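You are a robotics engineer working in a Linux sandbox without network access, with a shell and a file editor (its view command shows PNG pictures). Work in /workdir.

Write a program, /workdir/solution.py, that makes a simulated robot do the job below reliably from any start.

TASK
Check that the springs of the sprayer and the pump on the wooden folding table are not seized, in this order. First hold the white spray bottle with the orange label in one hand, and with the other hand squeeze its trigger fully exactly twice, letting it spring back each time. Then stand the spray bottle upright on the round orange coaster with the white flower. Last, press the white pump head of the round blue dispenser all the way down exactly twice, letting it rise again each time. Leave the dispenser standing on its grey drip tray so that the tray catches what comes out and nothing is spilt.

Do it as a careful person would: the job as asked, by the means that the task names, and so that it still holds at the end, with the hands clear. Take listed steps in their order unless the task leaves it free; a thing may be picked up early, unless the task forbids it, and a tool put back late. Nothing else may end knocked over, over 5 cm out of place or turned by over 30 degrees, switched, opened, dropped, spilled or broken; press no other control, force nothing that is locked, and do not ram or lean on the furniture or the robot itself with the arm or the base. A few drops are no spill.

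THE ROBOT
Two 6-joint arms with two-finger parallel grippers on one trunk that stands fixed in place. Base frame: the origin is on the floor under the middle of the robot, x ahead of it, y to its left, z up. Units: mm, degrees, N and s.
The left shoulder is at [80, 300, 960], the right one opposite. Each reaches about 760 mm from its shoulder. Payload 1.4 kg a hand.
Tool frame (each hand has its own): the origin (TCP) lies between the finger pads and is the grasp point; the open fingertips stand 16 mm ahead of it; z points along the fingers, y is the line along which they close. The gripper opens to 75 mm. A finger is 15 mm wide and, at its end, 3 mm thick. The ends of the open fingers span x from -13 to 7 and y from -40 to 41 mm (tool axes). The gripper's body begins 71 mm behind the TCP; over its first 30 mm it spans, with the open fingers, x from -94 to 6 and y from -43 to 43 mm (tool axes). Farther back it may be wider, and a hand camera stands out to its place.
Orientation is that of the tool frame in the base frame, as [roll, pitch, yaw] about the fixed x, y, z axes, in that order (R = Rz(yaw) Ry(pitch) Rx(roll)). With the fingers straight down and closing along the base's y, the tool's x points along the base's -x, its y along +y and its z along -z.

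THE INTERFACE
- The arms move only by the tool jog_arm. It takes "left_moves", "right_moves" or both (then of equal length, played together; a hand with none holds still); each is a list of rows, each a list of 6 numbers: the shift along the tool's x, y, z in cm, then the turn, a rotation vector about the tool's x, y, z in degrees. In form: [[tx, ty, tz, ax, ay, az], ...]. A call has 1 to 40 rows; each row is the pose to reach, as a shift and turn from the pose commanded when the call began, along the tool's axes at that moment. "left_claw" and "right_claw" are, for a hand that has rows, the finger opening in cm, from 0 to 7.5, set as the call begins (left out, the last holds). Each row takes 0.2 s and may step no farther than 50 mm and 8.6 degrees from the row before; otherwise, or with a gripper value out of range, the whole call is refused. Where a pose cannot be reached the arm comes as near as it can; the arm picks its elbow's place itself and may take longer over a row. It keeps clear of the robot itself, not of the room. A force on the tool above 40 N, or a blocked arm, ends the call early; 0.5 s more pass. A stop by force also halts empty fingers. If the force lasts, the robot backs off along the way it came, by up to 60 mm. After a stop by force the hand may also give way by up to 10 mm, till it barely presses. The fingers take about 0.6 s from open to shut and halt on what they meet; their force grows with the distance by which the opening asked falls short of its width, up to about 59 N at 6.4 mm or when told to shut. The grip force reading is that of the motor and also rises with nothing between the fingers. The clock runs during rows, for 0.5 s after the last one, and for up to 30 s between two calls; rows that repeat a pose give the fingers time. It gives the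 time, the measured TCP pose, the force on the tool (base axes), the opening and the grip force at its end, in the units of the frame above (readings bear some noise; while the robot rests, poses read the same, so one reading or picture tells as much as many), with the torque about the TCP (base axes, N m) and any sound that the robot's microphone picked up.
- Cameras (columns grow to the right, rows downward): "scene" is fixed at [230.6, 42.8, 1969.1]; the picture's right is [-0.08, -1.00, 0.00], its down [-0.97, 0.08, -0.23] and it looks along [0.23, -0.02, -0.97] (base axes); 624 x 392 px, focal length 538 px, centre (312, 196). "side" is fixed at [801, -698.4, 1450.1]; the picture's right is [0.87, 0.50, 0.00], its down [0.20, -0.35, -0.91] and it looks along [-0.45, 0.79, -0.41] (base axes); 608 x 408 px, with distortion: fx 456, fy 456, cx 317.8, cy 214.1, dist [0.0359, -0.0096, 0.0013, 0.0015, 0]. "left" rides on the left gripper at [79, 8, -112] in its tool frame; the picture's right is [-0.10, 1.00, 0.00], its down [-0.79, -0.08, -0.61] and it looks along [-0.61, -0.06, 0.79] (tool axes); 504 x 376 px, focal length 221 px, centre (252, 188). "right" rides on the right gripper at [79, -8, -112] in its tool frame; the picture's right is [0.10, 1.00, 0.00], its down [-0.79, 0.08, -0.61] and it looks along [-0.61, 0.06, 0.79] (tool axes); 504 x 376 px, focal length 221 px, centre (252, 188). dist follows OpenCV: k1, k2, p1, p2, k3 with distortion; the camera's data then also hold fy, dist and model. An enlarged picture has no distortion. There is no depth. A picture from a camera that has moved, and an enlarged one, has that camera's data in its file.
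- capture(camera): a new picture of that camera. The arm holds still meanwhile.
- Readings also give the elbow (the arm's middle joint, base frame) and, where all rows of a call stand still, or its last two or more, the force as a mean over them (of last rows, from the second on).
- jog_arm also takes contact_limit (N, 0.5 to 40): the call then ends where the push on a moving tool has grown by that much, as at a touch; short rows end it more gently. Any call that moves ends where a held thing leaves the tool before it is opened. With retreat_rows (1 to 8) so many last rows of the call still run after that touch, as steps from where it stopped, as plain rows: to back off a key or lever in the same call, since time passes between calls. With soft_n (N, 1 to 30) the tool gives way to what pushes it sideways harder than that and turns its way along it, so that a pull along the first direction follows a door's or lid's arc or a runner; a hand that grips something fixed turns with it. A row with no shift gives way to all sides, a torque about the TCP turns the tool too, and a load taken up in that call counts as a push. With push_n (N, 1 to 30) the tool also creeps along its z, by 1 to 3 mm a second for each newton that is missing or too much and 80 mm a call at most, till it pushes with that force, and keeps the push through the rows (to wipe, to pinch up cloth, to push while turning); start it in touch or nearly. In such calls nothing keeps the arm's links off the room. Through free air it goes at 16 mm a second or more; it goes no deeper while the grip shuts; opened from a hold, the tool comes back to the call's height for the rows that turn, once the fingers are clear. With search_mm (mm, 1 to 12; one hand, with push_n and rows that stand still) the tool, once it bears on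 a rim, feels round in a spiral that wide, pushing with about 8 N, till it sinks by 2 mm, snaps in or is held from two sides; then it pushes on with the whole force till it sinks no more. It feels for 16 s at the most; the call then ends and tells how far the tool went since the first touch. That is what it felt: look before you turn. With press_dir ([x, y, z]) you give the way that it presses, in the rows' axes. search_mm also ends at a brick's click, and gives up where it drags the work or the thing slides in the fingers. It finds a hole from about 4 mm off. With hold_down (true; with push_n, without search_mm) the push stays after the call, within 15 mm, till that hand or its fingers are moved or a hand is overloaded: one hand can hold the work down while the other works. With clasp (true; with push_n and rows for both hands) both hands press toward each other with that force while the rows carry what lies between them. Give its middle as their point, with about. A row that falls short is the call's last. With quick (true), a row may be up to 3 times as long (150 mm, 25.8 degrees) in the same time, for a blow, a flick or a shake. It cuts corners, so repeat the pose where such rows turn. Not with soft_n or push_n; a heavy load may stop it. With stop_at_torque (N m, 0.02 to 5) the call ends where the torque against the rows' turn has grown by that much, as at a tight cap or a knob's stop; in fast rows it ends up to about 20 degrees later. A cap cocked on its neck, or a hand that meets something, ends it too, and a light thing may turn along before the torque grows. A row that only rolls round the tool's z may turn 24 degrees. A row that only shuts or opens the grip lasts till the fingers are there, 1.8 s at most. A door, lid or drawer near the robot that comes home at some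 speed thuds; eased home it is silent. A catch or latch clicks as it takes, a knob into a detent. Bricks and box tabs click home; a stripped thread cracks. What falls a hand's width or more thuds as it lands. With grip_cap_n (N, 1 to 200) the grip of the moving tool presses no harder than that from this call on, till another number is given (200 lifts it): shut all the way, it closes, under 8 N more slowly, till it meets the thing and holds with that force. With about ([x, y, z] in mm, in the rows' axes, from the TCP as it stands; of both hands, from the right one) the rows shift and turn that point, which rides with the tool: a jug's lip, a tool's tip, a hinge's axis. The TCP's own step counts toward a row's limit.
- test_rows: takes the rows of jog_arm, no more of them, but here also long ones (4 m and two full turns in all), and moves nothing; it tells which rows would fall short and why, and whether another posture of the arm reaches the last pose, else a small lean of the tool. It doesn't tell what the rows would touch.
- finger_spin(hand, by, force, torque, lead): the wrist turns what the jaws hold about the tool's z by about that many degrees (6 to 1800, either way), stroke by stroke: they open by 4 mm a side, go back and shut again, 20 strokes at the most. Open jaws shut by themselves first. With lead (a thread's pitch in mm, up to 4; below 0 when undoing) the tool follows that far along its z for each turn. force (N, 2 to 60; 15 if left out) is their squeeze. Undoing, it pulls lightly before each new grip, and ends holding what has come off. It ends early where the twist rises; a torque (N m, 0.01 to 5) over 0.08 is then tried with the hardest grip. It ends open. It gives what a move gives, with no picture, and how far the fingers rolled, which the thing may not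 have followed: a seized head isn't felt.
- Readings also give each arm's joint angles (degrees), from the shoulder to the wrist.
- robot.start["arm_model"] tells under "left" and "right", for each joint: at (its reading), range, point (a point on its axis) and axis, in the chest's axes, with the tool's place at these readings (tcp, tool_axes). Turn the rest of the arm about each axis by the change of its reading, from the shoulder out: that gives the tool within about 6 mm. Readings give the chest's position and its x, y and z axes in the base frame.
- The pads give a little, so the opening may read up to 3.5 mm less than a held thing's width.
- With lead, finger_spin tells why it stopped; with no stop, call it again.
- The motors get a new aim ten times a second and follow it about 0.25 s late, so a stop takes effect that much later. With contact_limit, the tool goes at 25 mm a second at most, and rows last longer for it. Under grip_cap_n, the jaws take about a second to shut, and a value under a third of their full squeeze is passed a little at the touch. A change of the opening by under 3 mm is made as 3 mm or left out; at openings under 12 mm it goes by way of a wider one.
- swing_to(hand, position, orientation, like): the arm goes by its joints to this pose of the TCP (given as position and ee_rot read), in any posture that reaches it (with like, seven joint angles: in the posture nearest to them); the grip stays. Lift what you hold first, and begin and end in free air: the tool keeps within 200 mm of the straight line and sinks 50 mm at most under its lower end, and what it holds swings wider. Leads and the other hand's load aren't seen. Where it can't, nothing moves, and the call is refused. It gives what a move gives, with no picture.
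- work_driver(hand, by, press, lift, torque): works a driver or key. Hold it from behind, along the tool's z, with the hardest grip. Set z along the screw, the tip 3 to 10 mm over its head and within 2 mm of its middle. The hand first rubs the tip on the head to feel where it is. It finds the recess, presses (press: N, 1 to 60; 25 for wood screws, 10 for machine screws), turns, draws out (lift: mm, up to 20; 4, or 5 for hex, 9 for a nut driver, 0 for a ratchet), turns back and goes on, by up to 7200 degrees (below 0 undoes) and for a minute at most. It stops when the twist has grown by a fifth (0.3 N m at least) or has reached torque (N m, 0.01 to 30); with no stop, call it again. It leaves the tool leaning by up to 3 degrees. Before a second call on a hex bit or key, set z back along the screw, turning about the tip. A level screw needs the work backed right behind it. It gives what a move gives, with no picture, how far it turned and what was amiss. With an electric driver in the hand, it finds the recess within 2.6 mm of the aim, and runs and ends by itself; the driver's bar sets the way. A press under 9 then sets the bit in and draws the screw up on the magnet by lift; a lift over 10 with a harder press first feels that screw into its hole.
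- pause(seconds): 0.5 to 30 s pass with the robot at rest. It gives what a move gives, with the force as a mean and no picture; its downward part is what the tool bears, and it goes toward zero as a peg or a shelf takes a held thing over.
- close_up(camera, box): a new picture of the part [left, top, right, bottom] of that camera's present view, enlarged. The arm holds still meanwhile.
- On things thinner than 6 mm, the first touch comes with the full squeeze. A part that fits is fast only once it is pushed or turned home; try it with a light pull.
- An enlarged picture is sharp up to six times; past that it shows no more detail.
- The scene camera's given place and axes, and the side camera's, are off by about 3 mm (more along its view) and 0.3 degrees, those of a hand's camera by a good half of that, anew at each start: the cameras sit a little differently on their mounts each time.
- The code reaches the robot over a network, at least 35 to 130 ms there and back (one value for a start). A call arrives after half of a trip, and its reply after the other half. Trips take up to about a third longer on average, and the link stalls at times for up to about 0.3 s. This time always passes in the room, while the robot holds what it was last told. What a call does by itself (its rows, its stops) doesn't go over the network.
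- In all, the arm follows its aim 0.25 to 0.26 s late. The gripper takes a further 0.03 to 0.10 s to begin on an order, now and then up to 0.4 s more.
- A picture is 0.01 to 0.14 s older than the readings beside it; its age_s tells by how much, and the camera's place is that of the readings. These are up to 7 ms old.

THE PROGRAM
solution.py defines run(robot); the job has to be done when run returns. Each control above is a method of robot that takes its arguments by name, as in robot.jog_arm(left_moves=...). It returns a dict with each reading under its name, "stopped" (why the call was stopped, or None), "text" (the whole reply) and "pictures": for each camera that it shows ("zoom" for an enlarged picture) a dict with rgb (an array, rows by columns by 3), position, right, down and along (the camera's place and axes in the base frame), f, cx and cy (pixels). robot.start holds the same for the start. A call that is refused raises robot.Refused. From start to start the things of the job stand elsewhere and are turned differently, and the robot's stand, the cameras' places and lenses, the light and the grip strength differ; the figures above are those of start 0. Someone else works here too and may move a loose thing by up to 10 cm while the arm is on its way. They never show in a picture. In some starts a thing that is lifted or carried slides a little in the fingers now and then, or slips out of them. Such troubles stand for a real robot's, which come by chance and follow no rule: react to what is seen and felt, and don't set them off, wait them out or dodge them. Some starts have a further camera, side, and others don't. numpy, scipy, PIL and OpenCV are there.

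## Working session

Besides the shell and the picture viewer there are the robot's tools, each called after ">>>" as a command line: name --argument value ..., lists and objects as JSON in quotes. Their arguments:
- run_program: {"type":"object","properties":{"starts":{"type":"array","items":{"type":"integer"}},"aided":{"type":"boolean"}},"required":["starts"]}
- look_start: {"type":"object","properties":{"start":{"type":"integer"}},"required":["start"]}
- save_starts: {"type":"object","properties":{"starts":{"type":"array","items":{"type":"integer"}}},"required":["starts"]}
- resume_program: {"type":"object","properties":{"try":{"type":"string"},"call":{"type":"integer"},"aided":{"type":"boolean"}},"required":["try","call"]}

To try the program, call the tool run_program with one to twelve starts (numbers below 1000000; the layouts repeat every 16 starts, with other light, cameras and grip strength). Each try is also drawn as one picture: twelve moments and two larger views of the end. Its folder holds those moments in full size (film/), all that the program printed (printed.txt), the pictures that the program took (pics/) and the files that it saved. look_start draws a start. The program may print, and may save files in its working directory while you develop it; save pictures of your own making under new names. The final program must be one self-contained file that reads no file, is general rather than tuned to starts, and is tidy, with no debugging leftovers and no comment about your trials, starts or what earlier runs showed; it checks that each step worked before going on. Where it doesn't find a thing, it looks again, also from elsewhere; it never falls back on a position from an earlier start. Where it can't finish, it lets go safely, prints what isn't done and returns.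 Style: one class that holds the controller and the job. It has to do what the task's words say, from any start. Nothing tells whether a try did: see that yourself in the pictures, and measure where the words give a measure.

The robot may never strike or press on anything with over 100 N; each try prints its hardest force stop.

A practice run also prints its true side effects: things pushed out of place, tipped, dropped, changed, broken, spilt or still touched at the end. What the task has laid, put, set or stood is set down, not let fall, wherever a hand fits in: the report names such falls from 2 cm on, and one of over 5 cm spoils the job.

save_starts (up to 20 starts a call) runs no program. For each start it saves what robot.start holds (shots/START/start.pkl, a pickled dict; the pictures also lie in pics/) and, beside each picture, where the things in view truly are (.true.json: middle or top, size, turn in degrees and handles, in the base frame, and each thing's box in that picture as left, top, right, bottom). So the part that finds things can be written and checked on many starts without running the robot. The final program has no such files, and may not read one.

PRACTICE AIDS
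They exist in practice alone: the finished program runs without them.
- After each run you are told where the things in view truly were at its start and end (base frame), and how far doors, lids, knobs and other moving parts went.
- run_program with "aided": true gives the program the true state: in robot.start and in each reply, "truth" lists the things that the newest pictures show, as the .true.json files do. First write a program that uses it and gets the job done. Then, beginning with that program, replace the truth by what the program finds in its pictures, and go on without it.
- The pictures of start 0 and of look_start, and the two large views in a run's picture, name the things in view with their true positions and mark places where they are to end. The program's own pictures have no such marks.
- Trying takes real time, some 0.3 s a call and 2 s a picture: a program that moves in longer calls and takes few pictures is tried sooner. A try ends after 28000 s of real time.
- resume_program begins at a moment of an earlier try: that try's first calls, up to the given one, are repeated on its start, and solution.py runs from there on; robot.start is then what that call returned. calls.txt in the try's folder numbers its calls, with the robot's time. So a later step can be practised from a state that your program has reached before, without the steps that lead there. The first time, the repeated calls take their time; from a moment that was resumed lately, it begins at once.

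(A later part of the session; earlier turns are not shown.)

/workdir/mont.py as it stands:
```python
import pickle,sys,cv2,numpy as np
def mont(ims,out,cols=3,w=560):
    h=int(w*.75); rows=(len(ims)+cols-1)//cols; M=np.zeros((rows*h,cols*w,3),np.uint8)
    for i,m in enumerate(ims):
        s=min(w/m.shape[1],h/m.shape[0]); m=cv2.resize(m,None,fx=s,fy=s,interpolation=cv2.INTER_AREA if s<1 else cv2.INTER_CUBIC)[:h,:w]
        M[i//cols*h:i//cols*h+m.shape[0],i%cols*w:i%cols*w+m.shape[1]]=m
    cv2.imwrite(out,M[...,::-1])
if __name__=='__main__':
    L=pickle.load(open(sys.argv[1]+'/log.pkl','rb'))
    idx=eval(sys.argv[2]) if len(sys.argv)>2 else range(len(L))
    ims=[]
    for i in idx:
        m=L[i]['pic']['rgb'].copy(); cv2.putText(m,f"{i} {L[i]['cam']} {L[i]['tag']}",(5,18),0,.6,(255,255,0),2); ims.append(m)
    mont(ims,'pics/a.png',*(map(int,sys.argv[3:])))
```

>>> run_program --starts '[30000,30001,30002,30003,30004,30005,30006,30009]' --aided true

```text
start 30000: the program ran to its end; ended at 229 s after 219 calls; force stops 0; side effects: none; picture: runs/035_start30000/film.png
truly, at the start (base frame, mm): stain spray middle [613.0, -52.0, 1015.0], turned 73.0 degrees; stain spray trigger middle [602.0, -87.0, 1105.0], turned to -0.0 degrees (shut 0.0, open 20.0); orange felt coaster with transfer middle [433.0, -88.0, 882.0], turned -79.0 degrees; detergent pump middle [570.0, 189.0, 1076.0], slid to -0.0 (shut 0.0, open 18.0); odds and ends tray middle [570.0, 187.0, 895.0], turned 90.0 degrees; detergent dispenser middle [570.0, 212.0, 980.0], turned 0.0 degrees; blue washcloth middle [493.0, -552.0, 883.0], its own corners [[386.0, -455.0, 883.0], [394.0, -653.0, 883.0], [593.0, -645.0, 884.0], [585.0, -448.0, 884.0]], 100%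 lying open; stain kit drawer middle [597.0, 410.0, 750.0], slid to 0.0 (shut 0.0, open 336.0); kitchen scale tare button middle [664.0, -273.0, 899.0], slid to -0.0 (shut 0.0, open 2.0); spare pacs drawer middle [597.0, -470.0, 750.0], slid to 0.0 (shut 0.0, open 336.0); stain brush middle [670.0, 352.0, 897.0], turned -80.0 degrees; sponge middle [670.0, 482.0, 896.0]; sock drawer middle [597.0, -30.0, 750.0], slid to -0.0 (shut 0.0, open 336.0)
truly, at the end (base frame, mm): stain spray middle [433.0, -87.0, 1020.0], turned 28.0 degrees; stain spray trigger middle [401.0, -105.0, 1110.0], turned to -0.0 degrees (shut 0.0, open 20.0); orange felt coaster with transfer middle [433.0, -88.0, 882.0], turned -79.0 degrees; detergent pump middle [570.0, 200.0, 1076.0], slid to -0.0 (shut 0.0, open 18.0); detergent dispenser middle [570.0, 222.0, 980.0], turned 0.0 degrees; odds and ends tray middle [570.0, 188.0, 895.0], turned 90.0 degrees; blue washcloth middle [493.0, -552.0, 883.0], its own corners [[386.0, -455.0, 883.0], [394.0, -653.0, 883.0], [593.0, -645.0, 884.0], [585.0, -448.0, 884.0]], 100% lying open; stain brush middle [670.0, 352.0, 897.0], turned -80.0 degrees; kitchen scale tare button middle [664.0, -273.0, 899.0], slid to -0.0 (shut 0.0, open 2.0); sponge middle [670.0, 482.0, 896.0]
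truly, parts that move: stain spray trigger turns from 0 (shut) to 20 (open) degrees: -0 at the start, -0 to 20 on the way, -0 at the end; detergent pump slides from 0 (shut) to 18 (open) mm: -0 at the start, -0 to 18 on the way, -0 at the end; stain kit drawer slides from 0 (shut) to 336 (open) mm: 0 at the start, 0 to 0 on the way, 0 at the end; kitchen scale tare button slides from 0 (shut) to 2 (open) mm: -0 at the start, -0 to -0 on the way, -0 at the end; spare pacs drawer slides from 0 (shut) to 336 (open) mm: 0 at the start, 0 to 0 on the way, 0 at the end; sock drawer slides from 0 (shut) to 336 (open) mm: -0 at the start, -0 to -0 on the way, -0 at the end; clothes peg leg turns from 0 (shut) to 22 (open) degrees: -0 at the start, -0 to -0 on the way, -0 at the end; clothes peg leg turns from 0 (shut) to 22 (open) degrees: -0 at the start, -0 to -0 on the way, -0 at the end
FAKE bottle [65.5, 32.1, 0.0] 7 
Trying again: the bottle cannot be reached.
FAKE coaster [62.3, -12.3, 0.0] 0 
FAKE dispenser [-88.3, 33.7, 0.0] 0 
Trying again: the dispenser has been moved.
The job is done.

start 30001: the program ran to its end; ended at 419 s after 445 calls; force stops 0; side effects: none; picture: runs/035_start30001/film.png
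truly, at the start (base frame, mm): stain spray middle [634.0, -95.0, 1015.0], turned 94.0 degrees; stain spray trigger middle [637.0, -132.0, 1105.0], turned to -0.0 degrees (shut 0.0, open 20.0); orange felt coaster with transfer middle [491.0, -368.0, 882.0], turned -165.0 degrees; detergent pump middle [620.0, 144.0, 1076.0], slid to -0.0 (shut 0.0, open 18.0); detergent dispenser middle [620.0, 167.0, 980.0], turned 0.0 degrees; odds and ends tray middle [620.0, 142.0, 895.0], turned 90.0 degrees; stain kit drawer middle [647.0, 360.0, 750.0], slid to 0.0 (shut 0.0, open 336.0); kitchen scale tare button middle [714.0, -318.0, 899.0], slid to -0.0 (shut 0.0, open 2.0); stain brush middle [720.0, 307.0, 897.0], turned -80.0 degrees; blue washcloth middle [543.0, -602.0, 883.0], its own corners [[436.0, -505.0, 883.0], [444.0, -703.0, 883.0], [643.0, -695.0, 884.0], [635.0, -498.0, 884.0]], 100% lying open; sponge middle [720.0, 437.0, 896.0]; sock drawer middle [647.0, -80.0, 750.0], slid to -0.0 (shut 0.0, open 336.0); spare pacs drawer middle [647.0, -520.0, 750.0], slid to 0.0 (shut 0.0, open 336.0); kitchen scale middle [800.0, -263.0, 889.0], turned -90.0 degrees; brass door key middle [835.0, 345.0, 881.0], turned -70.0 degrees
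truly, at the end (base frame, mm): stain spray middle [494.0, -362.0, 1020.0], turned -12.0 degrees; stain spray trigger middle [458.0, -354.0, 1110.0], turned to -0.0 degrees (shut 0.0, open 20.0); orange felt coaster with transfer middle [491.0, -368.0, 882.0], turned -165.0 degrees; detergent pump middle [620.0, 152.0, 1076.0], slid to -0.0 (shut 0.0, open 18.0); detergent dispenser middle [620.0, 175.0, 980.0], turned -1.0 degrees; odds and ends tray middle [620.0, 143.0, 895.0], turned 90.0 degrees; blue washcloth middle [543.0, -602.0, 883.0], its own corners [[436.0, -505.0, 883.0], [444.0, -703.0, 883.0], [643.0, -695.0, 884.0], [635.0, -498.0, 884.0]], 100% lying open; stain brush middle [720.0, 307.0, 897.0], turned -80.0 degrees; kitchen scale tare button middle [714.0, -318.0, 899.0], slid to -0.0 (shut 0.0, open 2.0)
truly, parts that move: stain spray trigger turns from 0 (shut) to 20 (open) degrees: -0 at the start, -0 to 20 on the way, -0 at the end; detergent pump slides from 0 (shut) to 18 (open) mm: -0 at the start, -0 to 18 on the way, -0 at the end; stain kit drawer slides from 0 (shut) to 336 (open) mm: 0 at the start, 0 to 0 on the way, 0 at the end; kitchen scale tare button slides from 0 (shut) to 2 (open) mm: -0 at the start, -0 to -0 on the way, -0 at the end; sock drawer slides from 0 (shut) to 336 (open) mm: -0 at the start, -0 to -0 on the way, -0 at the end; spare pacs drawer slides from 0 (shut) to 336 (open) mm: 0 at the start, 0 to 0 on the way, 0 at the end; clothes peg leg turns from 0 (shut) to 22 (open) degrees: -0 at the start, -0 to -0 on the way, -0 at the end; clothes peg leg turns from 0 (shut) to 22 (open) degrees: -0 at the start, -0 to -0 on the way, -0 at the end
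FAKE bottle [-30.2, -23.5, 0.0] 2 skip
FAKE coaster [68.2, 24.7, 0.0] 0 
Trying again: the bottle is not to be seen.
Trying again: the bottle is not to be seen.
Trying again: the bottle is not to be seen.
Trying again: the bottle is not to be seen.
Trying again: the bottle is not to be seen.
Trying again: the bottle is not to be seen.
Trying again: the bottle is not to be seen.
Trying again: the bottle is not to be seen.
FAKE dispenser [46.3, 40.5, 0.0] 0 
Trying again: the dispenser has been moved.
The job is done.

start 30002: the program ran to its end; ended at 445 s after 482 calls; force stops 0; side effects: spray tipped; picture: runs/035_start30002/film.png
truly, at the start (base frame, mm): stain spray middle [637.0, -140.0, 1015.0], turned 51.0 degrees; stain spray trigger middle [614.0, -168.0, 1105.0], turned to -0.0 degrees (shut 0.0, open 20.0); orange felt coaster with transfer middle [627.0, -390.0, 882.0], turned 11.0 degrees; detergent pump middle [670.0, 101.0, 1076.0], slid to -0.0 (shut 0.0, open 18.0); stain kit drawer middle [697.0, 360.0, 750.0], slid to 0.0 (shut 0.0, open 336.0); detergent dispenser middle [670.0, 124.0, 980.0], turned 0.0 degrees; odds and ends tray middle [670.0, 99.0, 895.0], turned 90.0 degrees; blue washcloth middle [593.0, -602.0, 883.0], its own corners [[486.0, -505.0, 883.0], [494.0, -703.0, 883.0], [693.0, -695.0, 884.0], [685.0, -498.0, 884.0]], 100% lying open; kitchen scale tare button middle [764.0, -361.0, 899.0], slid to -0.0 (shut 0.0, open 2.0); stain brush middle [770.0, 264.0, 897.0], turned -80.0 degrees; sponge middle [770.0, 394.0, 896.0]; spare pacs drawer middle [697.0, -520.0, 750.0], slid to 0.0 (shut 0.0, open 336.0); sock drawer middle [697.0, -80.0, 750.0], slid to -0.0 (shut 0.0, open 336.0)
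truly, at the end (base frame, mm): stain spray middle [555.0, -617.0, 908.0], turned -15.0 degrees; stain spray trigger middle [496.0, -694.0, 903.0], turned to -0.0 degrees (shut 0.0, open 20.0); orange felt coaster with transfer middle [628.0, -390.0, 882.0], turned 11.0 degrees; detergent pump middle [670.0, 101.0, 1076.0], slid to -0.0 (shut 0.0, open 18.0); detergent dispenser middle [670.0, 124.0, 980.0], turned 0.0 degrees; blue washcloth middle [593.0, -603.0, 883.0], its own corners [[487.0, -506.0, 883.0], [495.0, -703.0, 883.0], [693.0, -695.0, 884.0], [685.0, -499.0, 884.0]], 100% lying open
truly, parts that move: stain spray trigger turns from 0 (shut) to 20 (open) degrees: -0 at the start, -0 to 20 on the way, -0 at the end; detergent pump slides from 0 (shut) to 18 (open) mm: -0 at the start, -0 to -0 on the way, -0 at the end; stain kit drawer slides from 0 (shut) to 336 (open) mm: 0 at the start, 0 to 0 on the way, 0 at the end; kitchen scale tare button slides from 0 (shut) to 2 (open) mm: -0 at the start, -0 to -0 on the way, -0 at the end; spare pacs drawer slides from 0 (shut) to 336 (open) mm: 0 at the start, 0 to 0 on the way, 0 at the end; sock drawer slides from 0 (shut) to 336 (open) mm: -0 at the start, -0 to -0 on the way, -0 at the end; clothes peg leg turns from 0 (shut) to 22 (open) degrees: -0 at the start, -0 to -0 on the way, -0 at the end; clothes peg leg turns from 0 (shut) to 22 (open) degrees: -0 at the start, -0 to -0 on the way, -0 at the end
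FAKE bottle [-27.9, -31.3, 0.0] -9 skip
FAKE coaster [-76.2, -17.4, 0.0] 0 
Trying again: the bottle is not to be seen.
Trying again: the bottle is not to be seen.
Trying again: the bottle is not to be seen.
Trying again: the bottle is not to be seen.
Trying again: the bottle is not to be seen.
Trying again: the bottle is not to be seen.
Trying again: the bottle is not to be seen.
Trying again: the bottle is not to be seen.
Trying again: the bottle is not to be seen.
Trying again: the bottle is not to be seen.
Trying again: the bottle is not to be seen.
Trying again: the bottle is not to be seen.
Trying again: the bottle is not to be seen.
Trying again: the bottle is not to be seen.
Trying again: the bottle is not to be seen.
Trying again: the bottle is not to be seen.
Trying again: the bottle is not to be seen.
Trying again: the bottle is not to be seen.
Trying again: the bottle is not to be seen.
Not done: pressing the pump twice

start 30003: the program ran to its end; ended at 219 s after 208 calls; force stops 0; side effects: none; picture: runs/035_start30003/film.png
truly, at the start (base frame, mm): stain spray middle [570.0, -65.0, 1015.0], turned -135.0 degrees; stain spray trigger middle [596.0, -39.0, 1105.0], turned to -0.0 degrees (shut 0.0, open 20.0); orange felt coaster with transfer middle [565.0, -371.0, 882.0], turned 35.0 degrees; detergent pump middle [620.0, 117.0, 1076.0], slid to -0.0 (shut 0.0, open 18.0); detergent dispenser middle [620.0, 140.0, 980.0], turned 0.0 degrees; odds and ends tray middle [620.0, 115.0, 895.0], turned 90.0 degrees; stain kit drawer middle [647.0, 360.0, 750.0], slid to 0.0 (shut 0.0, open 336.0); kitchen scale tare button middle [714.0, -345.0, 899.0], slid to -0.0 (shut 0.0, open 2.0); stain brush middle [720.0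, 280.0, 897.0], turned -80.0 degrees; blue washcloth middle [543.0, -602.0, 883.0], its own corners [[436.0, -505.0, 883.0], [444.0, -703.0, 883.0], [643.0, -695.0, 884.0], [635.0, -498.0, 884.0]], 100% lying open; sponge middle [720.0, 410.0, 896.0]; spare pacs drawer middle [647.0, -520.0, 750.0], slid to 0.0 (shut 0.0, open 336.0); sock drawer middle [647.0, -80.0, 750.0], slid to -0.0 (shut 0.0, open 336.0); kitchen scale middle [800.0, -290.0, 889.0], turned -90.0 degrees; brass door key middle [835.0, 345.0, 881.0], turned -70.0 degrees
truly, at the end (base frame, mm): stain spray middle [573.0, -372.0, 1020.0], turned 171.0 degrees; stain spray trigger middle [609.0, -378.0, 1110.0], turned to -0.0 degrees (shut 0.0, open 20.0); orange felt coaster with transfer middle [565.0, -371.0, 882.0], turned 35.0 degrees; detergent pump middle [619.0, 125.0, 1076.0], slid to -0.0 (shut 0.0, open 18.0); detergent dispenser middle [620.0, 148.0, 980.0], turned -1.0 degrees; blue washcloth middle [543.0, -602.0, 883.0], its own corners [[436.0, -505.0, 883.0], [444.0, -703.0, 883.0], [643.0, -695.0, 884.0], [635.0, -498.0, 884.0]], 100% lying open; odds and ends tray middle [620.0, 116.0, 895.0], turned 90.0 degrees; kitchen scale tare button middle [714.0, -345.0, 899.0], slid to -0.0 (shut 0.0, open 2.0); stain brush middle [720.0, 280.0, 897.0], turned -80.0 degrees
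truly, parts that move: stain spray trigger turns from 0 (shut) to 20 (open) degrees: -0 at the start, -0 to 20 on the way, -0 at the end; detergent pump slides from 0 (shut) to 18 (open) mm: -0 at the start, -0 to 18 on the way, -0 at the end; stain kit drawer slides from 0 (shut) to 336 (open) mm: 0 at the start, 0 to 0 on the way, 0 at the end; kitchen scale tare button slides from 0 (shut) to 2 (open) mm: -0 at the start, -0 to -0 on the way, -0 at the end; spare pacs drawer slides from 0 (shut) to 336 (open) mm: 0 at the start, 0 to 0 on the way, 0 at the end; sock drawer slides from 0 (shut) to 336 (open) mm: -0 at the start, -0 to -0 on the way, -0 at the end; clothes peg leg turns from 0 (shut) to 22 (open) degrees: -0 at the start, -0 to -0 on the way, -0 at the end; clothes peg leg turns from 0 (shut) to 22 (open) degrees: -0 at the start, -0 to -0 on the way, -0 at the end
FAKE bottle [-19.9, -69.8, 0.0] -12 
Trying again: the bottle has been moved.
FAKE dispenser [-18.3, -69.1, 0.0] 0 
Trying again: the dispenser has been moved.
The job is done.

start 30004: the program ran to its end; ended at 239 s after 237 calls; force stops 0; side effects: none; picture: runs/035_start30004/film.png
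truly, at the start (base frame, mm): stain spray middle [535.0, -32.0, 1015.0], turned -141.0 degrees; stain spray trigger middle [563.0, -9.0, 1105.0], turned to -0.0 degrees (shut 0.0, open 20.0); orange felt coaster with transfer middle [525.0, -232.0, 882.0], turned -29.0 degrees; detergent pump middle [620.0, 205.0, 1076.0], slid to -0.0 (shut 0.0, open 18.0); odds and ends tray middle [620.0, 203.0, 895.0], turned 90.0 degrees; detergent dispenser middle [620.0, 228.0, 980.0], turned 0.0 degrees; stain kit drawer middle [647.0, 360.0, 750.0], slid to 0.0 (shut 0.0, open 336.0); kitchen scale tare button middle [714.0, -257.0, 899.0], slid to -0.0 (shut 0.0, open 2.0); stain brush middle [720.0, 368.0, 897.0], turned -80.0 degrees; blue washcloth middle [543.0, -602.0, 883.0], its own corners [[436.0, -505.0, 883.0], [444.0, -703.0, 883.0], [643.0, -695.0, 884.0], [635.0, -498.0, 884.0]], 100% lying open; spare pacs drawer middle [647.0, -520.0, 750.0], slid to 0.0 (shut 0.0, open 336.0); sock drawer middle [647.0, -80.0, 750.0], slid to -0.0 (shut 0.0, open 336.0); sponge middle [720.0, 498.0, 896.0]; kitchen scale middle [800.0, -202.0, 889.0], turned -90.0 degrees; brass door key middle [835.0, 345.0, 881.0], turned -70.0 degrees
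truly, at the end (base frame, mm): stain spray middle [533.0, -231.0, 1020.0], turned -168.0 degrees; stain spray trigger middle [569.0, -223.0, 1110.0], turned to -0.0 degrees (shut 0.0, open 20.0); orange felt coaster with transfer middle [525.0, -232.0, 882.0], turned -29.0 degrees; detergent pump middle [619.0, 213.0, 1076.0], slid to -0.0 (shut 0.0, open 18.0); detergent dispenser middle [620.0, 236.0, 980.0], turned -2.0 degrees; odds and ends tray middle [620.0, 204.0, 895.0], turned 90.0 degrees; blue washcloth middle [543.0, -602.0, 883.0], its own corners [[436.0, -505.0, 883.0], [444.0, -703.0, 883.0], [643.0, -695.0, 884.0], [635.0, -498.0, 884.0]], 100% lying open; stain brush middle [720.0, 368.0, 897.0], turned -80.0 degrees; kitchen scale tare button middle [714.0, -257.0, 899.0], slid to -0.0 (shut 0.0, open 2.0)
truly, parts that move: stain spray trigger turns from 0 (shut) to 20 (open) degrees: -0 at the start, -0 to 20 on the way, -0 at the end; detergent pump slides from 0 (shut) to 18 (open) mm: -0 at the start, -0 to 18 on the way, -0 at the end; stain kit drawer slides from 0 (shut) to 336 (open) mm: 0 at the start, 0 to 0 on the way, 0 at the end; kitchen scale tare button slides from 0 (shut) to 2 (open) mm: -0 at the start, -0 to -0 on the way, -0 at the end; spare pacs drawer slides from 0 (shut) to 336 (open) mm: 0 at the start, 0 to 0 on the way, 0 at the end; sock drawer slides from 0 (shut) to 336 (open) mm: -0 at the start, -0 to -0 on the way, -0 at the end
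FAKE bottle [-66.5, -19.2, 0.0] -7 skip
Trying again: the right hand does not see what it is going to.
FAKE dispenser [27.3, 52.3, 0.0] 0 
Trying again: the dispenser has been moved.
The job is done.

start 30005: the program ran to its end; ended at 250 s after 246 calls; force stops 0; side effects: none; picture: runs/035_start30005/film.png
truly, at the start (base frame, mm): stain spray middle [537.0, 22.0, 1015.0], turned 6.0 degrees; stain spray trigger middle [500.0, 18.0, 1105.0], turned to -0.0 degrees (shut 0.0, open 20.0); orange felt coaster with transfer middle [457.0, -80.0, 882.0], turned 177.0 degrees; detergent pump middle [559.0, 177.0, 1076.0], slid to -0.0 (shut 0.0, open 18.0); odds and ends tray middle [559.0, 175.0, 895.0], turned 90.0 degrees; detergent dispenser middle [559.0, 200.0, 980.0], turned 0.0 degrees; kitchen scale tare button middle [653.0, -285.0, 899.0], slid to -0.0 (shut 0.0, open 2.0); stain brush middle [659.0, 340.0, 897.0], turned -80.0 degrees; stain kit drawer middle [647.0, 360.0, 750.0], slid to 0.0 (shut 0.0, open 336.0); sponge middle [659.0, 470.0, 896.0]; blue washcloth middle [543.0, -602.0, 883.0], its own corners [[436.0, -505.0, 883.0], [444.0, -703.0, 883.0], [643.0, -695.0, 884.0], [635.0, -498.0, 884.0]], 100% lying open; kitchen scale middle [739.0, -230.0, 889.0], turned -90.0 degrees; sock drawer middle [647.0, -80.0, 750.0], slid to -0.0 (shut 0.0, open 336.0); spare pacs drawer middle [647.0, -520.0, 750.0], slid to 0.0 (shut 0.0, open 336.0); dosing cup middle [769.0, 510.0, 910.0], turned -90.0 degrees; brass door key middle [835.0, 345.0, 881.0], turned -70.0 degrees
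truly, at the end (base frame, mm): stain spray middle [457.0, -77.0, 1020.0], turned 30.0 degrees; stain spray trigger middle [425.0, -96.0, 1110.0], turned to -0.0 degrees (shut 0.0, open 20.0); orange felt coaster with transfer middle [457.0, -80.0, 882.0], turned 177.0 degrees; detergent pump middle [558.0, 185.0, 1076.0], slid to -0.0 (shut 0.0, open 18.0); detergent dispenser middle [559.0, 208.0, 980.0], turned -1.0 degrees; odds and ends tray middle [559.0, 176.0, 895.0], turned 90.0 degrees; stain brush middle [659.0, 340.0, 897.0], turned -80.0 degrees; kitchen scale tare button middle [653.0, -285.0, 899.0], slid to -0.0 (shut 0.0, open 2.0); sponge middle [659.0, 470.0, 896.0]; blue washcloth middle [543.0, -602.0, 883.0], its own corners [[436.0, -505.0, 883.0], [444.0, -703.0, 883.0], [643.0, -695.0, 884.0], [635.0, -498.0, 884.0]], 100% lying open
truly, parts that move: stain spray trigger turns from 0 (shut) to 20 (open) degrees: -0 at the start, -0 to 20 on the way, -0 at the end; detergent pump slides from 0 (shut) to 18 (open) mm: -0 at the start, -0 to 18 on the way, -0 at the end; kitchen scale tare button slides from 0 (shut) to 2 (open) mm: -0 at the start, -0 to -0 on the way, -0 at the end; stain kit drawer slides from 0 (shut) to 336 (open) mm: 0 at the start, 0 to 0 on the way, 0 at the end; sock drawer slides from 0 (shut) to 336 (open) mm: -0 at the start, -0 to -0 on the way, -0 at the end; spare pacs drawer slides from 0 (shut) to 336 (open) mm: 0 at the start, 0 to 0 on the way, 0 at the end
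FAKE bottle [-8.1, -43.6, 0.0] 1 
Trying again: the bottle has been moved.
FAKE coaster [-32.8, -39.2, 0.0] 0 
FAKE dispenser [-49.0, 48.7, 0.0] 0 
Trying again: the dispenser has been moved.
The job is done.

start 30006: the program ran to its end; ended at 213 s after 204 calls; force stops 0; side effects: none; picture: runs/035_start30006/film.png
truly, at the start (base frame, mm): stain spray middle [610.0, -32.0, 1015.0], turned 7.0 degrees; stain spray trigger middle [573.0, -37.0, 1105.0], turned to -0.0 degrees (shut 0.0, open 20.0); orange felt coaster with transfer middle [554.0, -250.0, 882.0], turned 105.0 degrees; detergent pump middle [563.0, 127.0, 1076.0], slid to -0.0 (shut 0.0, open 18.0); detergent dispenser middle [563.0, 150.0, 980.0], turned 0.0 degrees; odds and ends tray middle [563.0, 125.0, 895.0], turned 90.0 degrees; kitchen scale tare button middle [657.0, -335.0, 899.0], slid to -0.0 (shut 0.0, open 2.0); stain kit drawer middle [647.0, 310.0, 750.0], slid to 0.0 (shut 0.0, open 336.0); sponge middle [663.0, 420.0, 896.0]; sock drawer middle [647.0, -130.0, 750.0], slid to -0.0 (shut 0.0, open 336.0); kitchen scale middle [743.0, -280.0, 889.0], turned -90.0 degrees; blue washcloth middle [543.0, -652.0, 883.0], its own corners [[436.0, -555.0, 883.0], [444.0, -753.0, 883.0], [643.0, -745.0, 884.0], [635.0, -548.0, 884.0]], 100% lying open; spare pacs drawer middle [647.0, -570.0, 750.0], slid to 0.0 (shut 0.0, open 336.0); dosing cup middle [773.0, 460.0, 910.0], turned -90.0 degrees
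truly, at the end (base frame, mm): stain spray middle [555.0, -249.0, 1020.0], turned 6.0 degrees; stain spray trigger middle [519.0, -253.0, 1110.0], turned to -0.0 degrees (shut 0.0, open 20.0); orange felt coaster with transfer middle [554.0, -250.0, 882.0], turned 105.0 degrees; detergent pump middle [563.0, 136.0, 1076.0], slid to -0.0 (shut 0.0, open 18.0); detergent dispenser middle [563.0, 159.0, 980.0], turned -1.0 degrees; kitchen scale tare button middle [657.0, -335.0, 899.0], slid to -0.0 (shut 0.0, open 2.0); odds and ends tray middle [563.0, 126.0, 895.0], turned 90.0 degrees; blue washcloth middle [543.0, -652.0, 883.0], its own corners [[436.0, -555.0, 883.0], [444.0, -753.0, 883.0], [643.0, -745.0, 884.0], [635.0, -548.0, 884.0]], 100% lying open
truly, parts that move: stain spray trigger turns from 0 (shut) to 20 (open) degrees: -0 at the start, -0 to 20 on the way, -0 at the end; detergent pump slides from 0 (shut) to 18 (open) mm: -0 at the start, -0 to 18 on the way, -0 at the end; kitchen scale tare button slides from 0 (shut) to 2 (open) mm: -0 at the start, -0 to -0 on the way, -0 at the end; stain kit drawer slides from 0 (shut) to 336 (open) mm: 0 at the start, 0 to 0 on the way, 0 at the end; sock drawer slides from 0 (shut) to 336 (open) mm: -0 at the start, -0 to -0 on the way, -0 at the end; spare pacs drawer slides from 0 (shut) to 336 (open) mm: 0 at the start, 0 to 0 on the way, 0 at the end; clothes peg leg turns from 0 (shut) to 22 (open) degrees: -0 at the start, -0 to -0 on the way, -0 at the end; clothes peg leg turns from 0 (shut) to 22 (open) degrees: -0 at the start, -0 to -0 on the way, -0 at the end
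FAKE bottle [55.6, -53.7, 0.0] -6 
Trying again: the bottle has been moved.
FAKE coaster [-42.0, 2.8, 0.0] 0 
FAKE dispenser [33.3, -16.1, 0.0] 0 
Trying again: the dispenser has been moved.
The job is done.

start 30009: the program ran to its end; ended at 252 s after 247 calls; force stops 1, the hardest at 40 N; side effects: none; picture: runs/035_start30009/film.png
truly, at the start (base frame, mm): stain spray middle [532.0, -30.0, 1015.0], turned -23.0 degrees; stain spray trigger middle [498.0, -16.0, 1105.0], turned to -0.0 degrees (shut 0.0, open 20.0); orange felt coaster with transfer middle [449.0, -251.0, 882.0], turned -65.0 degrees; detergent pump middle [570.0, 209.0, 1076.0], slid to -0.0 (shut 0.0, open 18.0); odds and ends tray middle [570.0, 207.0, 895.0], turned 90.0 degrees; detergent dispenser middle [570.0, 232.0, 980.0], turned 0.0 degrees; stain kit drawer middle [597.0, 360.0, 750.0], slid to 0.0 (shut 0.0, open 336.0); blue washcloth middle [493.0, -602.0, 883.0], its own corners [[386.0, -505.0, 883.0], [394.0, -703.0, 883.0], [593.0, -695.0, 884.0], [585.0, -498.0, 884.0]], 100% lying open; kitchen scale tare button middle [664.0, -253.0, 899.0], slid to -0.0 (shut 0.0, open 2.0); stain brush middle [670.0, 372.0, 897.0], turned -80.0 degrees; spare pacs drawer middle [597.0, -520.0, 750.0], slid to 0.0 (shut 0.0, open 336.0); sock drawer middle [597.0, -80.0, 750.0], slid to -0.0 (shut 0.0, open 336.0); sponge middle [670.0, 502.0, 896.0]
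truly, at the end (base frame, mm): stain spray middle [451.0, -251.0, 1020.0], turned 6.0 degrees; stain spray trigger middle [414.0, -254.0, 1110.0], turned to -0.0 degrees (shut 0.0, open 20.0); orange felt coaster with transfer middle [449.0, -251.0, 882.0], turned -65.0 degrees; detergent pump middle [569.0, 220.0, 1076.0], slid to -0.0 (shut 0.0, open 18.0); detergent dispenser middle [570.0, 243.0, 980.0], turned -1.0 degrees; odds and ends tray middle [570.0, 208.0, 895.0], turned 90.0 degrees; blue washcloth middle [493.0, -602.0, 883.0], its own corners [[386.0, -505.0, 883.0], [394.0, -703.0, 883.0], [593.0, -695.0, 884.0], [585.0, -498.0, 884.0]], 100% lying open; stain brush middle [670.0, 372.0, 897.0], turned -80.0 degrees; kitchen scale tare button middle [664.0, -253.0, 899.0], slid to -0.0 (shut 0.0, open 2.0); sponge middle [670.0, 502.0, 896.0]
truly, parts that move: stain spray trigger turns from 0 (shut) to 20 (open) degrees: -0 at the start, -0 to 20 on the way, -0 at the end; detergent pump slides from 0 (shut) to 18 (open) mm: -0 at the start, -0 to 18 on the way, -0 at the end; stain kit drawer slides from 0 (shut) to 336 (open) mm: 0 at the start, 0 to 0 on the way, 0 at the end; kitchen scale tare button slides from 0 (shut) to 2 (open) mm: -0 at the start, -0 to -0 on the way, -0 at the end; spare pacs drawer slides from 0 (shut) to 336 (open) mm: 0 at the start, 0 to 0 on the way, 0 at the end; sock drawer slides from 0 (shut) to 336 (open) mm: -0 at the start, -0 to -0 on the way, -0 at the end; clothes peg leg turns from 0 (shut) to 22 (open) degrees: -0 at the start, -0 to -0 on the way, -0 at the end; clothes peg leg turns from 0 (shut) to 22 (open) degrees: -0 at the start, -0 to -0 on the way, -0 at the end
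FAKE bottle [-36.6, -25.2, 0.0] 7 
Trying again: the bottle has been moved.
FAKE coaster [-13.8, 93.5, 0.0] 0 
FAKE dispenser [-5.0, -56.0, 0.0] 0 
Trying again: the dispenser has been moved.
The job is done.
```

```bash
cd /workdir && python sm.py 035 | grep -v "not to be seen" | cut -c1-240; echo; awk '/FAKE coaster/{p=1} p' runs/035_start30002/dev.txt | head -48 | cut -c1-160; grep -B8 -A8 -i "stopped" runs/035_start30009/dev.txt | cut -c1-200 | head -40
```

```text
035_start30000 t 228.1 trig 20.0 -0.0 20.0 -0.0 w 53.1 53.1 | pull -0.1 2.5 -0.4 | pump 18.0 -0.0 18.0 -0.0 dep 18.8 18.6 | off 1 2 tilt 1
      !!! FAKE bottle [65.5, 32.1, 0.0] 7 
      !!! Trying again: the bottle cannot be reached.
      !!! FAKE coaster [62.3, -12.3, 0.0] 0 
      !!! FAKE dispenser [-88.3, 33.7, 0.0] 0 
      !!! Trying again: the dispenser has been moved.
      low: measure#8=0.05 measure#31=0 measure#36=0 measure#41=0.2
      in: [[-1, 0, -1], [-4, -3, -3]] nudge [(7.5, [-10.14, -0.09])] maxdrift 0.26 disp 570.0, 222.0, 980.0, 0.0, 0 tray 570.0, 187.0
035_start30001 t 418.1 trig 20.0 -0.0 20.0 -0.0 w 52.9 52.9 | pull -0.6 -0.6 -0.8 | pump 18.0 -0.0 18.0 -0.0 dep 16.4 16.7 | off 3 6 tilt 0
      !!! FAKE bottle [-30.2, -23.5, 0.0] 2 skip
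      !!! FAKE coaster [68.2, 24.7, 0.0] 0 
      !!! FAKE dispenser [46.3, 40.5, 0.0] 0 
      !!! Trying again: the dispenser has been moved.
      low: measure#31=0 measure#33=0.31 measure#35=0.3 measure#36=0.29 measure#37=0.3 measure#39=0.31 measure#40=0.3 measure#41=0.43 measure#44=0.55 measure#45=0.57 measure#49=0.31 measure#51=0.31 measure#52=0.29 measure#53=0.3 measure#55=0
      in: [[-3, 1, 0], [-2, -4, -2]] nudge [(6.5, [-8.01, -0.07])] maxdrift 0.17 disp 620.0, 173.0, 980.0, -1.0, 0 tray 620.0, 142.0
035_start30002 t 445.2 trig 20.0 -0.0 20.0 -0.0 w 49.5 51.0 | pull -0.4 -0.3 -1.0 | pump  dep  | off -72 -227 tilt 93
      !!! FAKE bottle [-27.9, -31.3, 0.0] -9 skip
      !!! FAKE coaster [-76.2, -17.4, 0.0] 0 
      !!! Not done: pressing the pump twice
      low: measure#27=0 measure#29=0.12 measure#31=0.21 measure#32=0.25 measure#33=0.12 measure#35=0.2 measure#36=0.26 measure#37=0.21 measure#38=0.22 measure#40=0.41 measure#41=0.37 measure#43=0.12 measure#45=0.22 measure#46=0.27 measure#4
      in: [[3, -2, -3], [0, -5, -2]] nudge [] maxdrift 0 disp 670.0, 124.0, 980.0, 0.0, 0 tray 670.0, 99.0,
035_start30003 t 217.7 trig 20.0 -0.0 20.0 -0.0 w 53.0 52.8 | pull -1.0 -1.0 -1.2 | pump 18.0 -0.0 18.0 -0.0 dep 17.6 17.2 | off 6 -1 tilt 0
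      !!! FAKE bottle [-19.9, -69.8, 0.0] -12 
      !!! Trying again: the bottle has been moved.
      !!! FAKE dispenser [-18.3, -69.1, 0.0] 0 
      !!! Trying again: the dispenser has been moved.
      low: measure#8=0.22 measure#30=0.55 measure#37=0.1
      in: [[-3, 0, -1], [-2, 0, -1]] nudge [(6.25, [-7.69, -0.11])] maxdrift 0.13 disp 620.0, 148.0, 980.0, -1.0, 0 tray 620.0, 115.0
035_start30004 t 237.9 trig 20.0 -0.0 20.0 -0.0 w 53.1 53.4 | pull -0.7 -0.2 -1.2 | pump 18.0 -0.0 18.0 -0.0 dep 17.0 16.8 | off 8 1 tilt 0
      !!! FAKE bottle [-66.5, -19.2, 0.0] -7 skip
      !!! Trying again: the right hand does not see what it is going to.
      !!! FAKE dispenser [27.3, 52.3, 0.0] 0 
      !!! Trying again: the dispenser has been moved.
      low: sight#8=0.4 measure#9=0.22 measure#30=0.37 measure#37=0.11
      in: [[-1, 0, -1], [-6, 2, 0]] nudge [(7.25, [-7.96, -0.23])] maxdrift 0.31 disp 620.0, 236.0, 980.0, -2.0, 0 tray 620.0, 203.0
035_start30005 t 249.0 trig 20.0 -0.0 20.0 -0.0 w 52.4 51.8 | pull -0.3 -0.4 -0.1 | pump 18.0 -0.0 18.0 -0.0 dep 18.3 18.5 | off 0 3 tilt 0
      !!! FAKE bottle [-8.1, -43.6, 0.0] 1 
      !!! Trying again: the bottle has been moved.
      !!! FAKE coaster [-32.8, -39.2, 0.0] 0 
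      !!! FAKE dispenser [-49.0, 48.7, 0.0] 0 
      !!! Trying again: the dispenser has been moved.
      low: measure#6=0.57 measure#8=0.52 measure#9=0.34 measure#11=0.52 measure#12=0.36 measure#18=0.34 measure#20=0.5 measure#21=0.35 measure#22=0.33 measure#24=0.52 measure#25=0.39 measure#44=0.58 measure#46=0 measure#54=0.52 measure#57=0
      in: [[1, -1, 0], [3, -2, -2]] nudge [(6.5, [-7.94, -0.09])] maxdrift 0.25 disp 559.0, 208.0, 980.0, -1.0, 0 tray 559.0, 175.0
035_start30006 t 212.6 trig 20.0 -0.0 20.0 -0.0 w 53.0 52.6 | pull -1.4 -2.3 -2.2 | pump 18.0 -0.0 18.0 -0.0 dep 19.3 19.0 | off 1 1 tilt 0
      !!! FAKE bottle [55.6, -53.7, 0.0] -6 
      !!! Trying again: the bottle has been moved.
      !!! FAKE coaster [-42.0, 2.8, 0.0] 0 
      !!! FAKE dispenser [33.3, -16.1, 0.0] 0 
      !!! Trying again: the dispenser has been moved.
      low: measure#8=0.1
      in: [[3, 2, -1], [6, 1, -2]] nudge [(5.25, [-8.61, 0.43])] maxdrift 0.43 disp 563.0, 159.0, 980.0, -1.0, 0 tray 563.0, 125.0
035_start30009 t 250.9 trig 20.0 -0.0 20.0 -0.0 w 53.4 51.9 | pull -0.6 -1.0 -1.0 | pump 18.0 -0.0 18.0 -0.0 dep 17.2 16.9 | off 4 0 tilt 1
      !!! FAKE bottle [-36.6, -25.2, 0.0] 7 
      !!! Trying again: the bottle has been moved.
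      !!! FAKE coaster [-13.8, 93.5, 0.0] 0 
      !!! FAKE dispenser [-5.0, -56.0, 0.0] 0 
      !!! Trying again: the dispenser has been moved.
      low: measure#30=0 sight#31=0.16 measure#33=0.11 measure#43=0 measure#48=0.17
      in: [[-4, -2, -1], [1, -3, -3]] nudge [(6.0, [-10.78, -0.11])] maxdrift 0.11 disp 570.0, 243.0, 980.0, -1.0, 0 tray 570.0, 207.0

!!! FAKE coaster [-76.2, -17.4, 0.0] 0 
123 136.3 R bring<stand_bottle [597.6, -184.6, 957.3] h27 t23.0 b8.2 F [0, 0, -8] w 56.8 51.0  
        TRUE stain spray [641.0, -157.0, 1029.0, 35.0, 4]
124 137.5 R bring<stand_bottle [585.7, -225.6, 955.3] h19 t23.2 b8.3 F [6, 0, -9] w 56.8 51.3  
        TRUE stain spray [634.0, -199.0, 1028.0, 27.0, 4]
125 138.8 R bring<stand_bottle [577.9, -266.8, 958.1] h12 t22.7 b8.1 F [6, 0, -8] w 56.8 50.4  
        TRUE stain spray [631.0, -242.0, 1032.0, 20.0, 4]
126 140.0 R bring<stand_bottle [566.3, -309.2, 953.9] h4 t22.9 b7.9 F [1, 1, -9] w 56.8 51.0  
        TRUE stain spray [625.0, -288.0, 1028.0, 12.0, 5]
127 141.2 R bring<stand_bottle [557.4, -351.3, 958.6] h-4 t22.5 b7.7 F [8, -1, -8] w 56.8 51.0  
        TRUE stain spray [620.0, -334.0, 1033.0, 4.0, 4]
128 142.5 R bring<stand_bottle [547.3, -391.8, 955.3] h-11 t23.0 b7.9 F [6, -1, -6] w 56.8 50.6  
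        TRUE stain spray [614.0, -377.0, 1029.0, -3.0, 5]
      fit#26 look_in_hand met 0.86 d [1.4, -2.3, 15.2] [0.1, 1.6, -1.7] |x| 3.5
      fit#27 measure met 0.00 d [0.3, 4.8, 0.0] [0.0, 0.0, 0.0] |x| 0.4
      fit#28 sight met 0.07 d [1.6, -1.1, -1.6] [0.4, 0.2, -0.3] |x| 0.3
      fit#28 sight met 0.84 d [-5.8, -49.1, 41.0] [0.3, -3.1, -5.8] |x| 3.6
      fit#28 sight met 0.50 d [1.1, 1.7, 0.0] [0.0, -0.1, 0.2] |x| 0.4
      fit#28 sight met 0.53 d [2.6, 6.6, -0.1] [0.6, -0.2, 0.6] |x| 1.4
132 144.7 R stand_bottle<work_bottle [546.9, -394.5, 944.5] h-11 t21.4 b8.0 F [6, -2, -8] w 56.8 50.6  
        TRUE stain spray [597.0, -432.0, 1063.0, -8.0, 1]
133 145.8 R set_down<stand_bottle [548.6, -392.9, 932.1] h-10 t21.1 b7.8 F [-6, 2, -6] w 56.8 51.3  
        TRUE stain spray [599.0, -431.0, 1051.0, -8.0, 1]
134 146.8 R set_down<stand_bottle [538.3, -391.8, 917.0] h-11 t25.4 b7.9 F [2, -1, -5] w 56.8 51.0  
        TRUE stain spray [595.0, -431.0, 1034.0, -8.0, 5]
135 148.2 R set_down<stand_bottle [539.3, -392.9, 903.5] h-11 t25.0 b4.8 F [-1, 0, 0] w 56.8 51.1  
        TRUE stain spray [596.0, -431.0, 1022.0, -8.0, 4]
136 149.5 R set_down<stand_bottle [544.5, -392.2, 900.6] h-11 t22.6 b0.8 F [-3, 0, 4] w 56.8 51.1  
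        TRUE stain spray [598.0, -431.0, 1020.0, -8.0, 1]
137 152.2 R fingers<let_go [543.0, -396.6, 900.1] h-12 t22.7 b0.9 F [1, 0, 0] w 74.8 0.4  
        TRUE stain spray [587.0, -453.0, 1017.0, -11.0, 12]
=== CLEAR
138 154.2 R withdraw<clear_hands [450.2, -379.4, 909.3] h-12 t21.8 b-0.4 F [4, -1, 0] w 74.8 0.1  
        TRUE stain spray [555.0, -613.0, 915.0, -16.0, 89]
139 156.3 R travel<withdraw [338.9, -338.2, 1124.1] h-0 t19.4 b0.0 F [2, 1, 0] w 74.8 0.0  
        TRUE stain spray [555.0, -617.0, 908.0, -15.0, 93]
      fit#29 measure met 0.12 d [11.4, -7.0, 0.0] [0.0, 0.0, -5.0] |x| 1.8
      fit#31 measure met 0.21 d [4.5, -0.1, 0.0] [0.0, 0.0, 6.9] |x| 1.0
      fit#32 measure met 0.25 d [3.7, 0.7, 0.0] [0.0, 0.0, 1.7] |x| 0.5
144 160.2 L travel<find [341.2, 439.5, 1091.0] h-26 t49.3 b-0.6 F [-3, -5, -5] w 74.8 0.1  
145 162.1 R travel<find [339.2, -437.9, 1089.6] h26 t49.2 b-1.0 F [-2, 4, -6] w 74.8 0.0  
      fit#33 measure met 0.12 d [11.7, -7.3, 0.0] [0.0, 0.0, -5.2] |x| 1.8
      fit#35 measure met 0.20 d [3.8, -0.8, 0.0] [0.0, 0.0, 4.9] |x| 0.8
      fit#36 measure met 0.26 d [3.7, 0.7, 0.0] [0.0, 0.0, 1.7] |x| 0.5
      fit#37 measure met 0.21 d [-2.3, 0.3, 0.0] [0.0, 0.0, 4.3] |x| 0.6
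      fit#38 measure met 0.22 d [-8.4, -3.3, 0.0] [0.0, 0.0, 2.7] |x| 1.2
      fit#40 measure met 0.41 d [2.0, -6.2, 0.0] [0.0, 0.0, -3.9] |x| 0.9
      fit#41 measure met 0.37 d [-2.3, -5.6, 0.0] [0.0, 0.0, -7.4] |x| 1.2
 98 100.5 R stand_bottle<work_bottle [426.5, -164.0, 947.5] h20 t22.3 b7.8 F [0, 0, -4] w 56.5 54.1  
        TRUE stain spray [438.0, -160.0, 1017.0, 19.0, 3]
 99 101.4 R set_down<stand_bottle [431.6, -163.0, 945.2] h20 t19.9 b5.8 F [0, 0, -3] w 56.5 54.6  
        TRUE stain spray [441.0, -159.0, 1016.0, 20.0, 2]
100 102.4 R set_down<stand_bottle [425.4, -164.6, 946.5] h21 t22.3 b3.4 F [1, 0, -9] w 56.5 53.4  
        TRUE stain spray [438.0, -160.0, 1017.0, 20.0, 3]
101 103.2 R set_down<stand_bottle [425.2, -163.5, 946.1] h20 t22.7 b1.6 F [1, 1, -10] w 56.5 54.0  
102 104.1 R set_down<stand_bottle [425.0, -164.5, 945.5] h20 t23.1 b0.4 F [-2, 0, -5] w 56.5 54.0  
103 104.9 R fingers<let_go [424.9, -163.7, 946.4] h21 t22.9 b0.0 F [0, 0, 0] w 74.5 0.1 stopped in row 1 (right hand): the force on the tool passed its limit at 40 N (the readings are from after the s
        TRUE stain spray [430.0, -161.0, 1015.0, 20.0, 1]
=== CLEAR
104 106.9 R withdraw<clear_hands [332.0, -197.1, 948.9] h20 t23.0 b0.5 F [3, 2, 1] w 74.5 0.1  
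105 108.9 R travel<withdraw [335.7, -338.3, 1122.8] h0 t19.3 b0.2 F [-1, 2, -4] w 74.5 0.0  
      fit#32 measure met 0.86 d [-2.5, 0.3, 0.0] [0.0, 0.0, -1.0] |x| 0.3
      fit#33 measure met 0.11 d [-14.4, -28.6, 0.0] [0.0, 0.0, 0.0] |x| 2.7
      fit#35 measure met 1.00 d [-0.1, 1.3, 0.0] [0.0, 0.0, 0.0] |x| 0.1
      fit#36 measure met 0.81 d [-0.0, 0.0, 0.0] [0.0, 0.0, -0.0] |x| 0.0
```

View /workdir/runs/035_start30002/film.png

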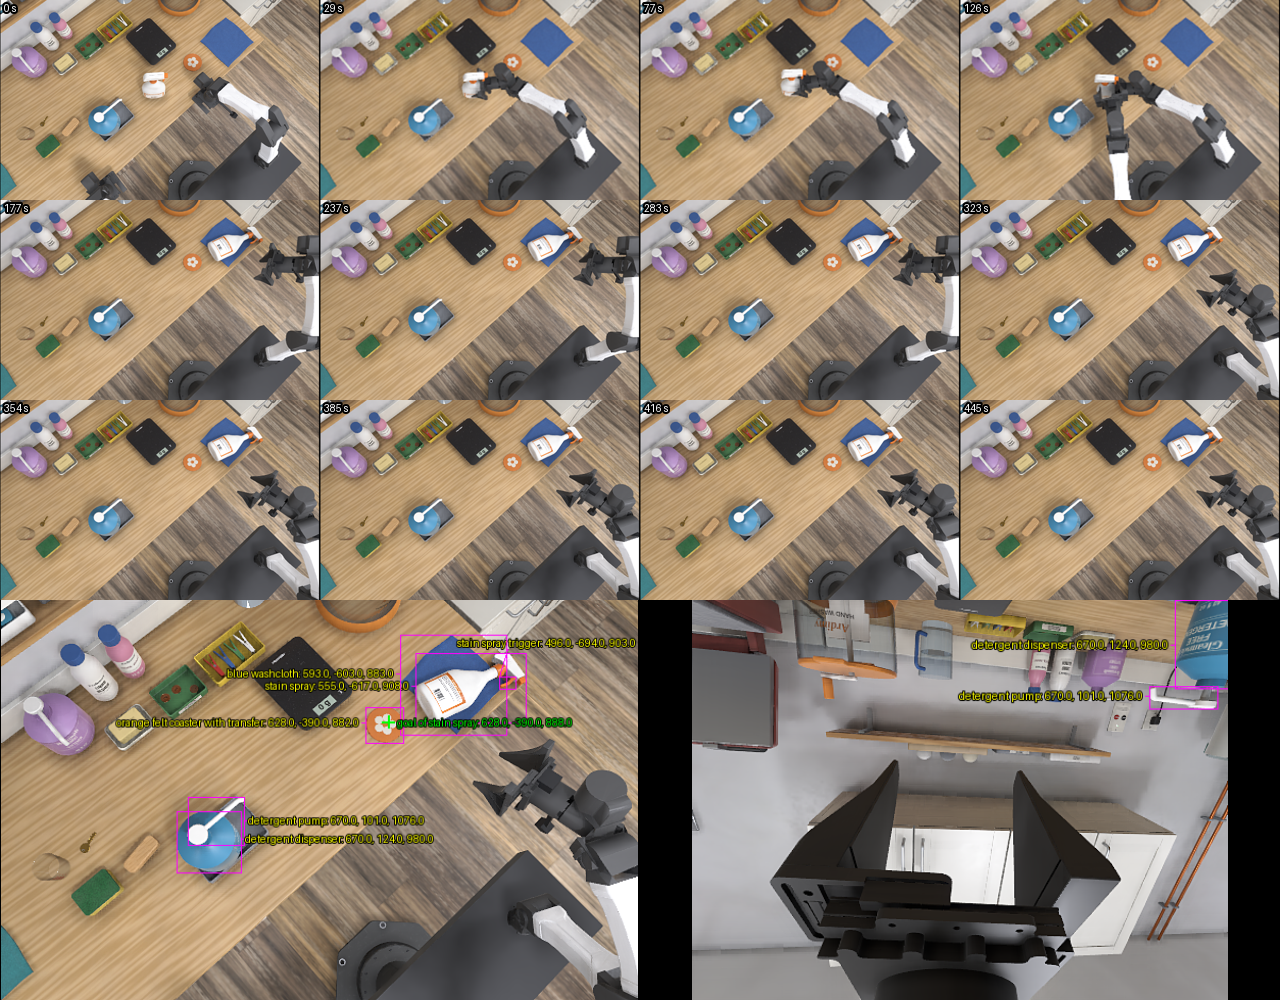

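```bash
cd /workdir && cat cstat.py; cat show.py; grep -n "measure met" runs/035_start30001/dev.txt | sed -n 8,24p | cut -c1-110
```

```text
import pickle,glob,numpy as np,sys
from core import *
for d in sorted(glob.glob('runs/02[7-9]_*/log.pkl')+glob.glob('runs/03*/log.pkl')):
    L=pickle.load(open(d,'rb'))
    for i,e in enumerate(L):
        fs=[f for f in e['fits'] if f['kind']==1]
        if e['cam']=='right' and fs and 'stand' in e['tag']:
            nxt=next((x for x in L[i+1:] if 'measure' in x['tag'] and x['load'] is None),None)
            if nxt is None: continue
            b=[v for k,v in nxt['T'].items() if k=='stain spray' or (k.startswith('stain spray') and 'trigger' not in k)][0]; c=[v for k,v in nxt['T'].items() if 'coaster' in k][0]
            corr=sum(max(fs[j:j+2],key=lambda f:f['met'])['pose'][0]-fs[j]['guess'][0] for j in (0,2))
            off=np.subtract(b[:2],c[:2])
            print(d[5:-8],i,'met %.2f'%max(f['met'] for f in fs[2:]),'corr',corr.round(0),'off',off,'without',(off-corr[:2]).round(0))
import pickle,sys,cv2,numpy as np,glob
from mont import mont
def img(e,i,fit=True):
    m=cv2.resize(e['pic']['rgb'],None,fx=2,fy=2,interpolation=cv2.INTER_CUBIC)
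    if e['fits'] and fit:
        f=max(e['fits'][:4],key=lambda f:f['met'])
        for u,c in zip((f['px'].clip(-999,9999)+.5)*2-.5,f['col']): cv2.circle(m,tuple(int(a*16) for a in u),24,[(255,0,255),(0,255,0),(255,255,0),(0,0,255)][c],-1,cv2.LINE_AA,4)
    if e['cam'] in('left','right'): m=m[::-1,::-1].copy()
    cv2.putText(m,f"{i} {e['cam']} {e['tag'][:28]} "+('%.2f'%max(f['met'] for f in e['fits'][:4]) if e['fits'] else ''),(5,34),0,1.2,(255,255,0),3); return m
if __name__=='__main__':
    L=pickle.load(open(sorted(glob.glob('runs/'+sys.argv[1]))[-1]+'/log.pkl','rb'))
    idx=eval(sys.argv[2]) if len(sys.argv)>2 else range(len(L))
    mont([img(L[i],i) for i in idx],'pics/a.png',*(map(int,sys.argv[3:])))
54:      fit#13 measure met 0.77 d [0.1, -0.0, 0.0] [0.0, 0.0, -0.0] |x| 0.0
155:      fit#29 measure met 0.95 d [0.0, 0.0, 0.0] [0.0, 0.0, 0.0] |x| 0.0
170:      fit#31 measure met 0.00 d [0.0, 0.0, 0.0] [0.0, 0.0, 0.0] |x| 0.0
186:      fit#33 measure met 0.31 d [-1.6, 3.6, 0.0] [0.0, 0.0, 3.3] |x| 0.6
187:      fit#35 measure met 0.30 d [-16.5, -3.8, 0.0] [0.0, 0.0, -2.3] |x| 2.1
188:      fit#36 measure met 0.29 d [-16.6, 3.2, 0.0] [0.0, 0.0, 12.9] |x| 2.7
191:      fit#37 measure met 0.30 d [-1.6, 3.6, 0.0] [0.0, 0.0, 3.2] |x| 0.6
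192:      fit#39 measure met 0.31 d [-16.8, -3.8, 0.0] [0.0, 0.0, -2.0] |x| 2.2
193:      fit#40 measure met 0.30 d [-16.6, 3.2, 0.0] [0.0, 0.0, 12.9] |x| 2.7
194:      fit#41 measure met 0.43 d [-37.2, -3.5, 0.0] [0.0, 0.0, -19.4] |x| 5.3
195:      fit#42 measure met 0.61 d [-3.4, -11.2, 0.0] [0.0, 0.0, 1.5] |x| 1.5
196:      fit#44 measure met 0.55 d [4.0, -7.3, 0.0] [0.0, 0.0, -4.5] |x| 1.2
197:      fit#45 measure met 0.57 d [-0.8, -0.9, 0.0] [0.0, 0.0, -7.7] |x| 1.0
198:      fit#47 measure met 0.67 d [-0.2, -0.6, 0.0] [0.0, 0.0, -4.0] |x| 0.5
199:      fit#48 measure met 0.65 d [-7.0, -0.5, 0.0] [0.0, 0.0, 10.9] |x| 1.6
204:      fit#49 measure met 0.31 d [-1.5, 3.7, 0.0] [0.0, 0.0, 3.2] |x| 0.6
205:      fit#51 measure met 0.31 d [-16.4, -3.9, 0.0] [0.0, 0.0, -2.3] |x| 2.1
```

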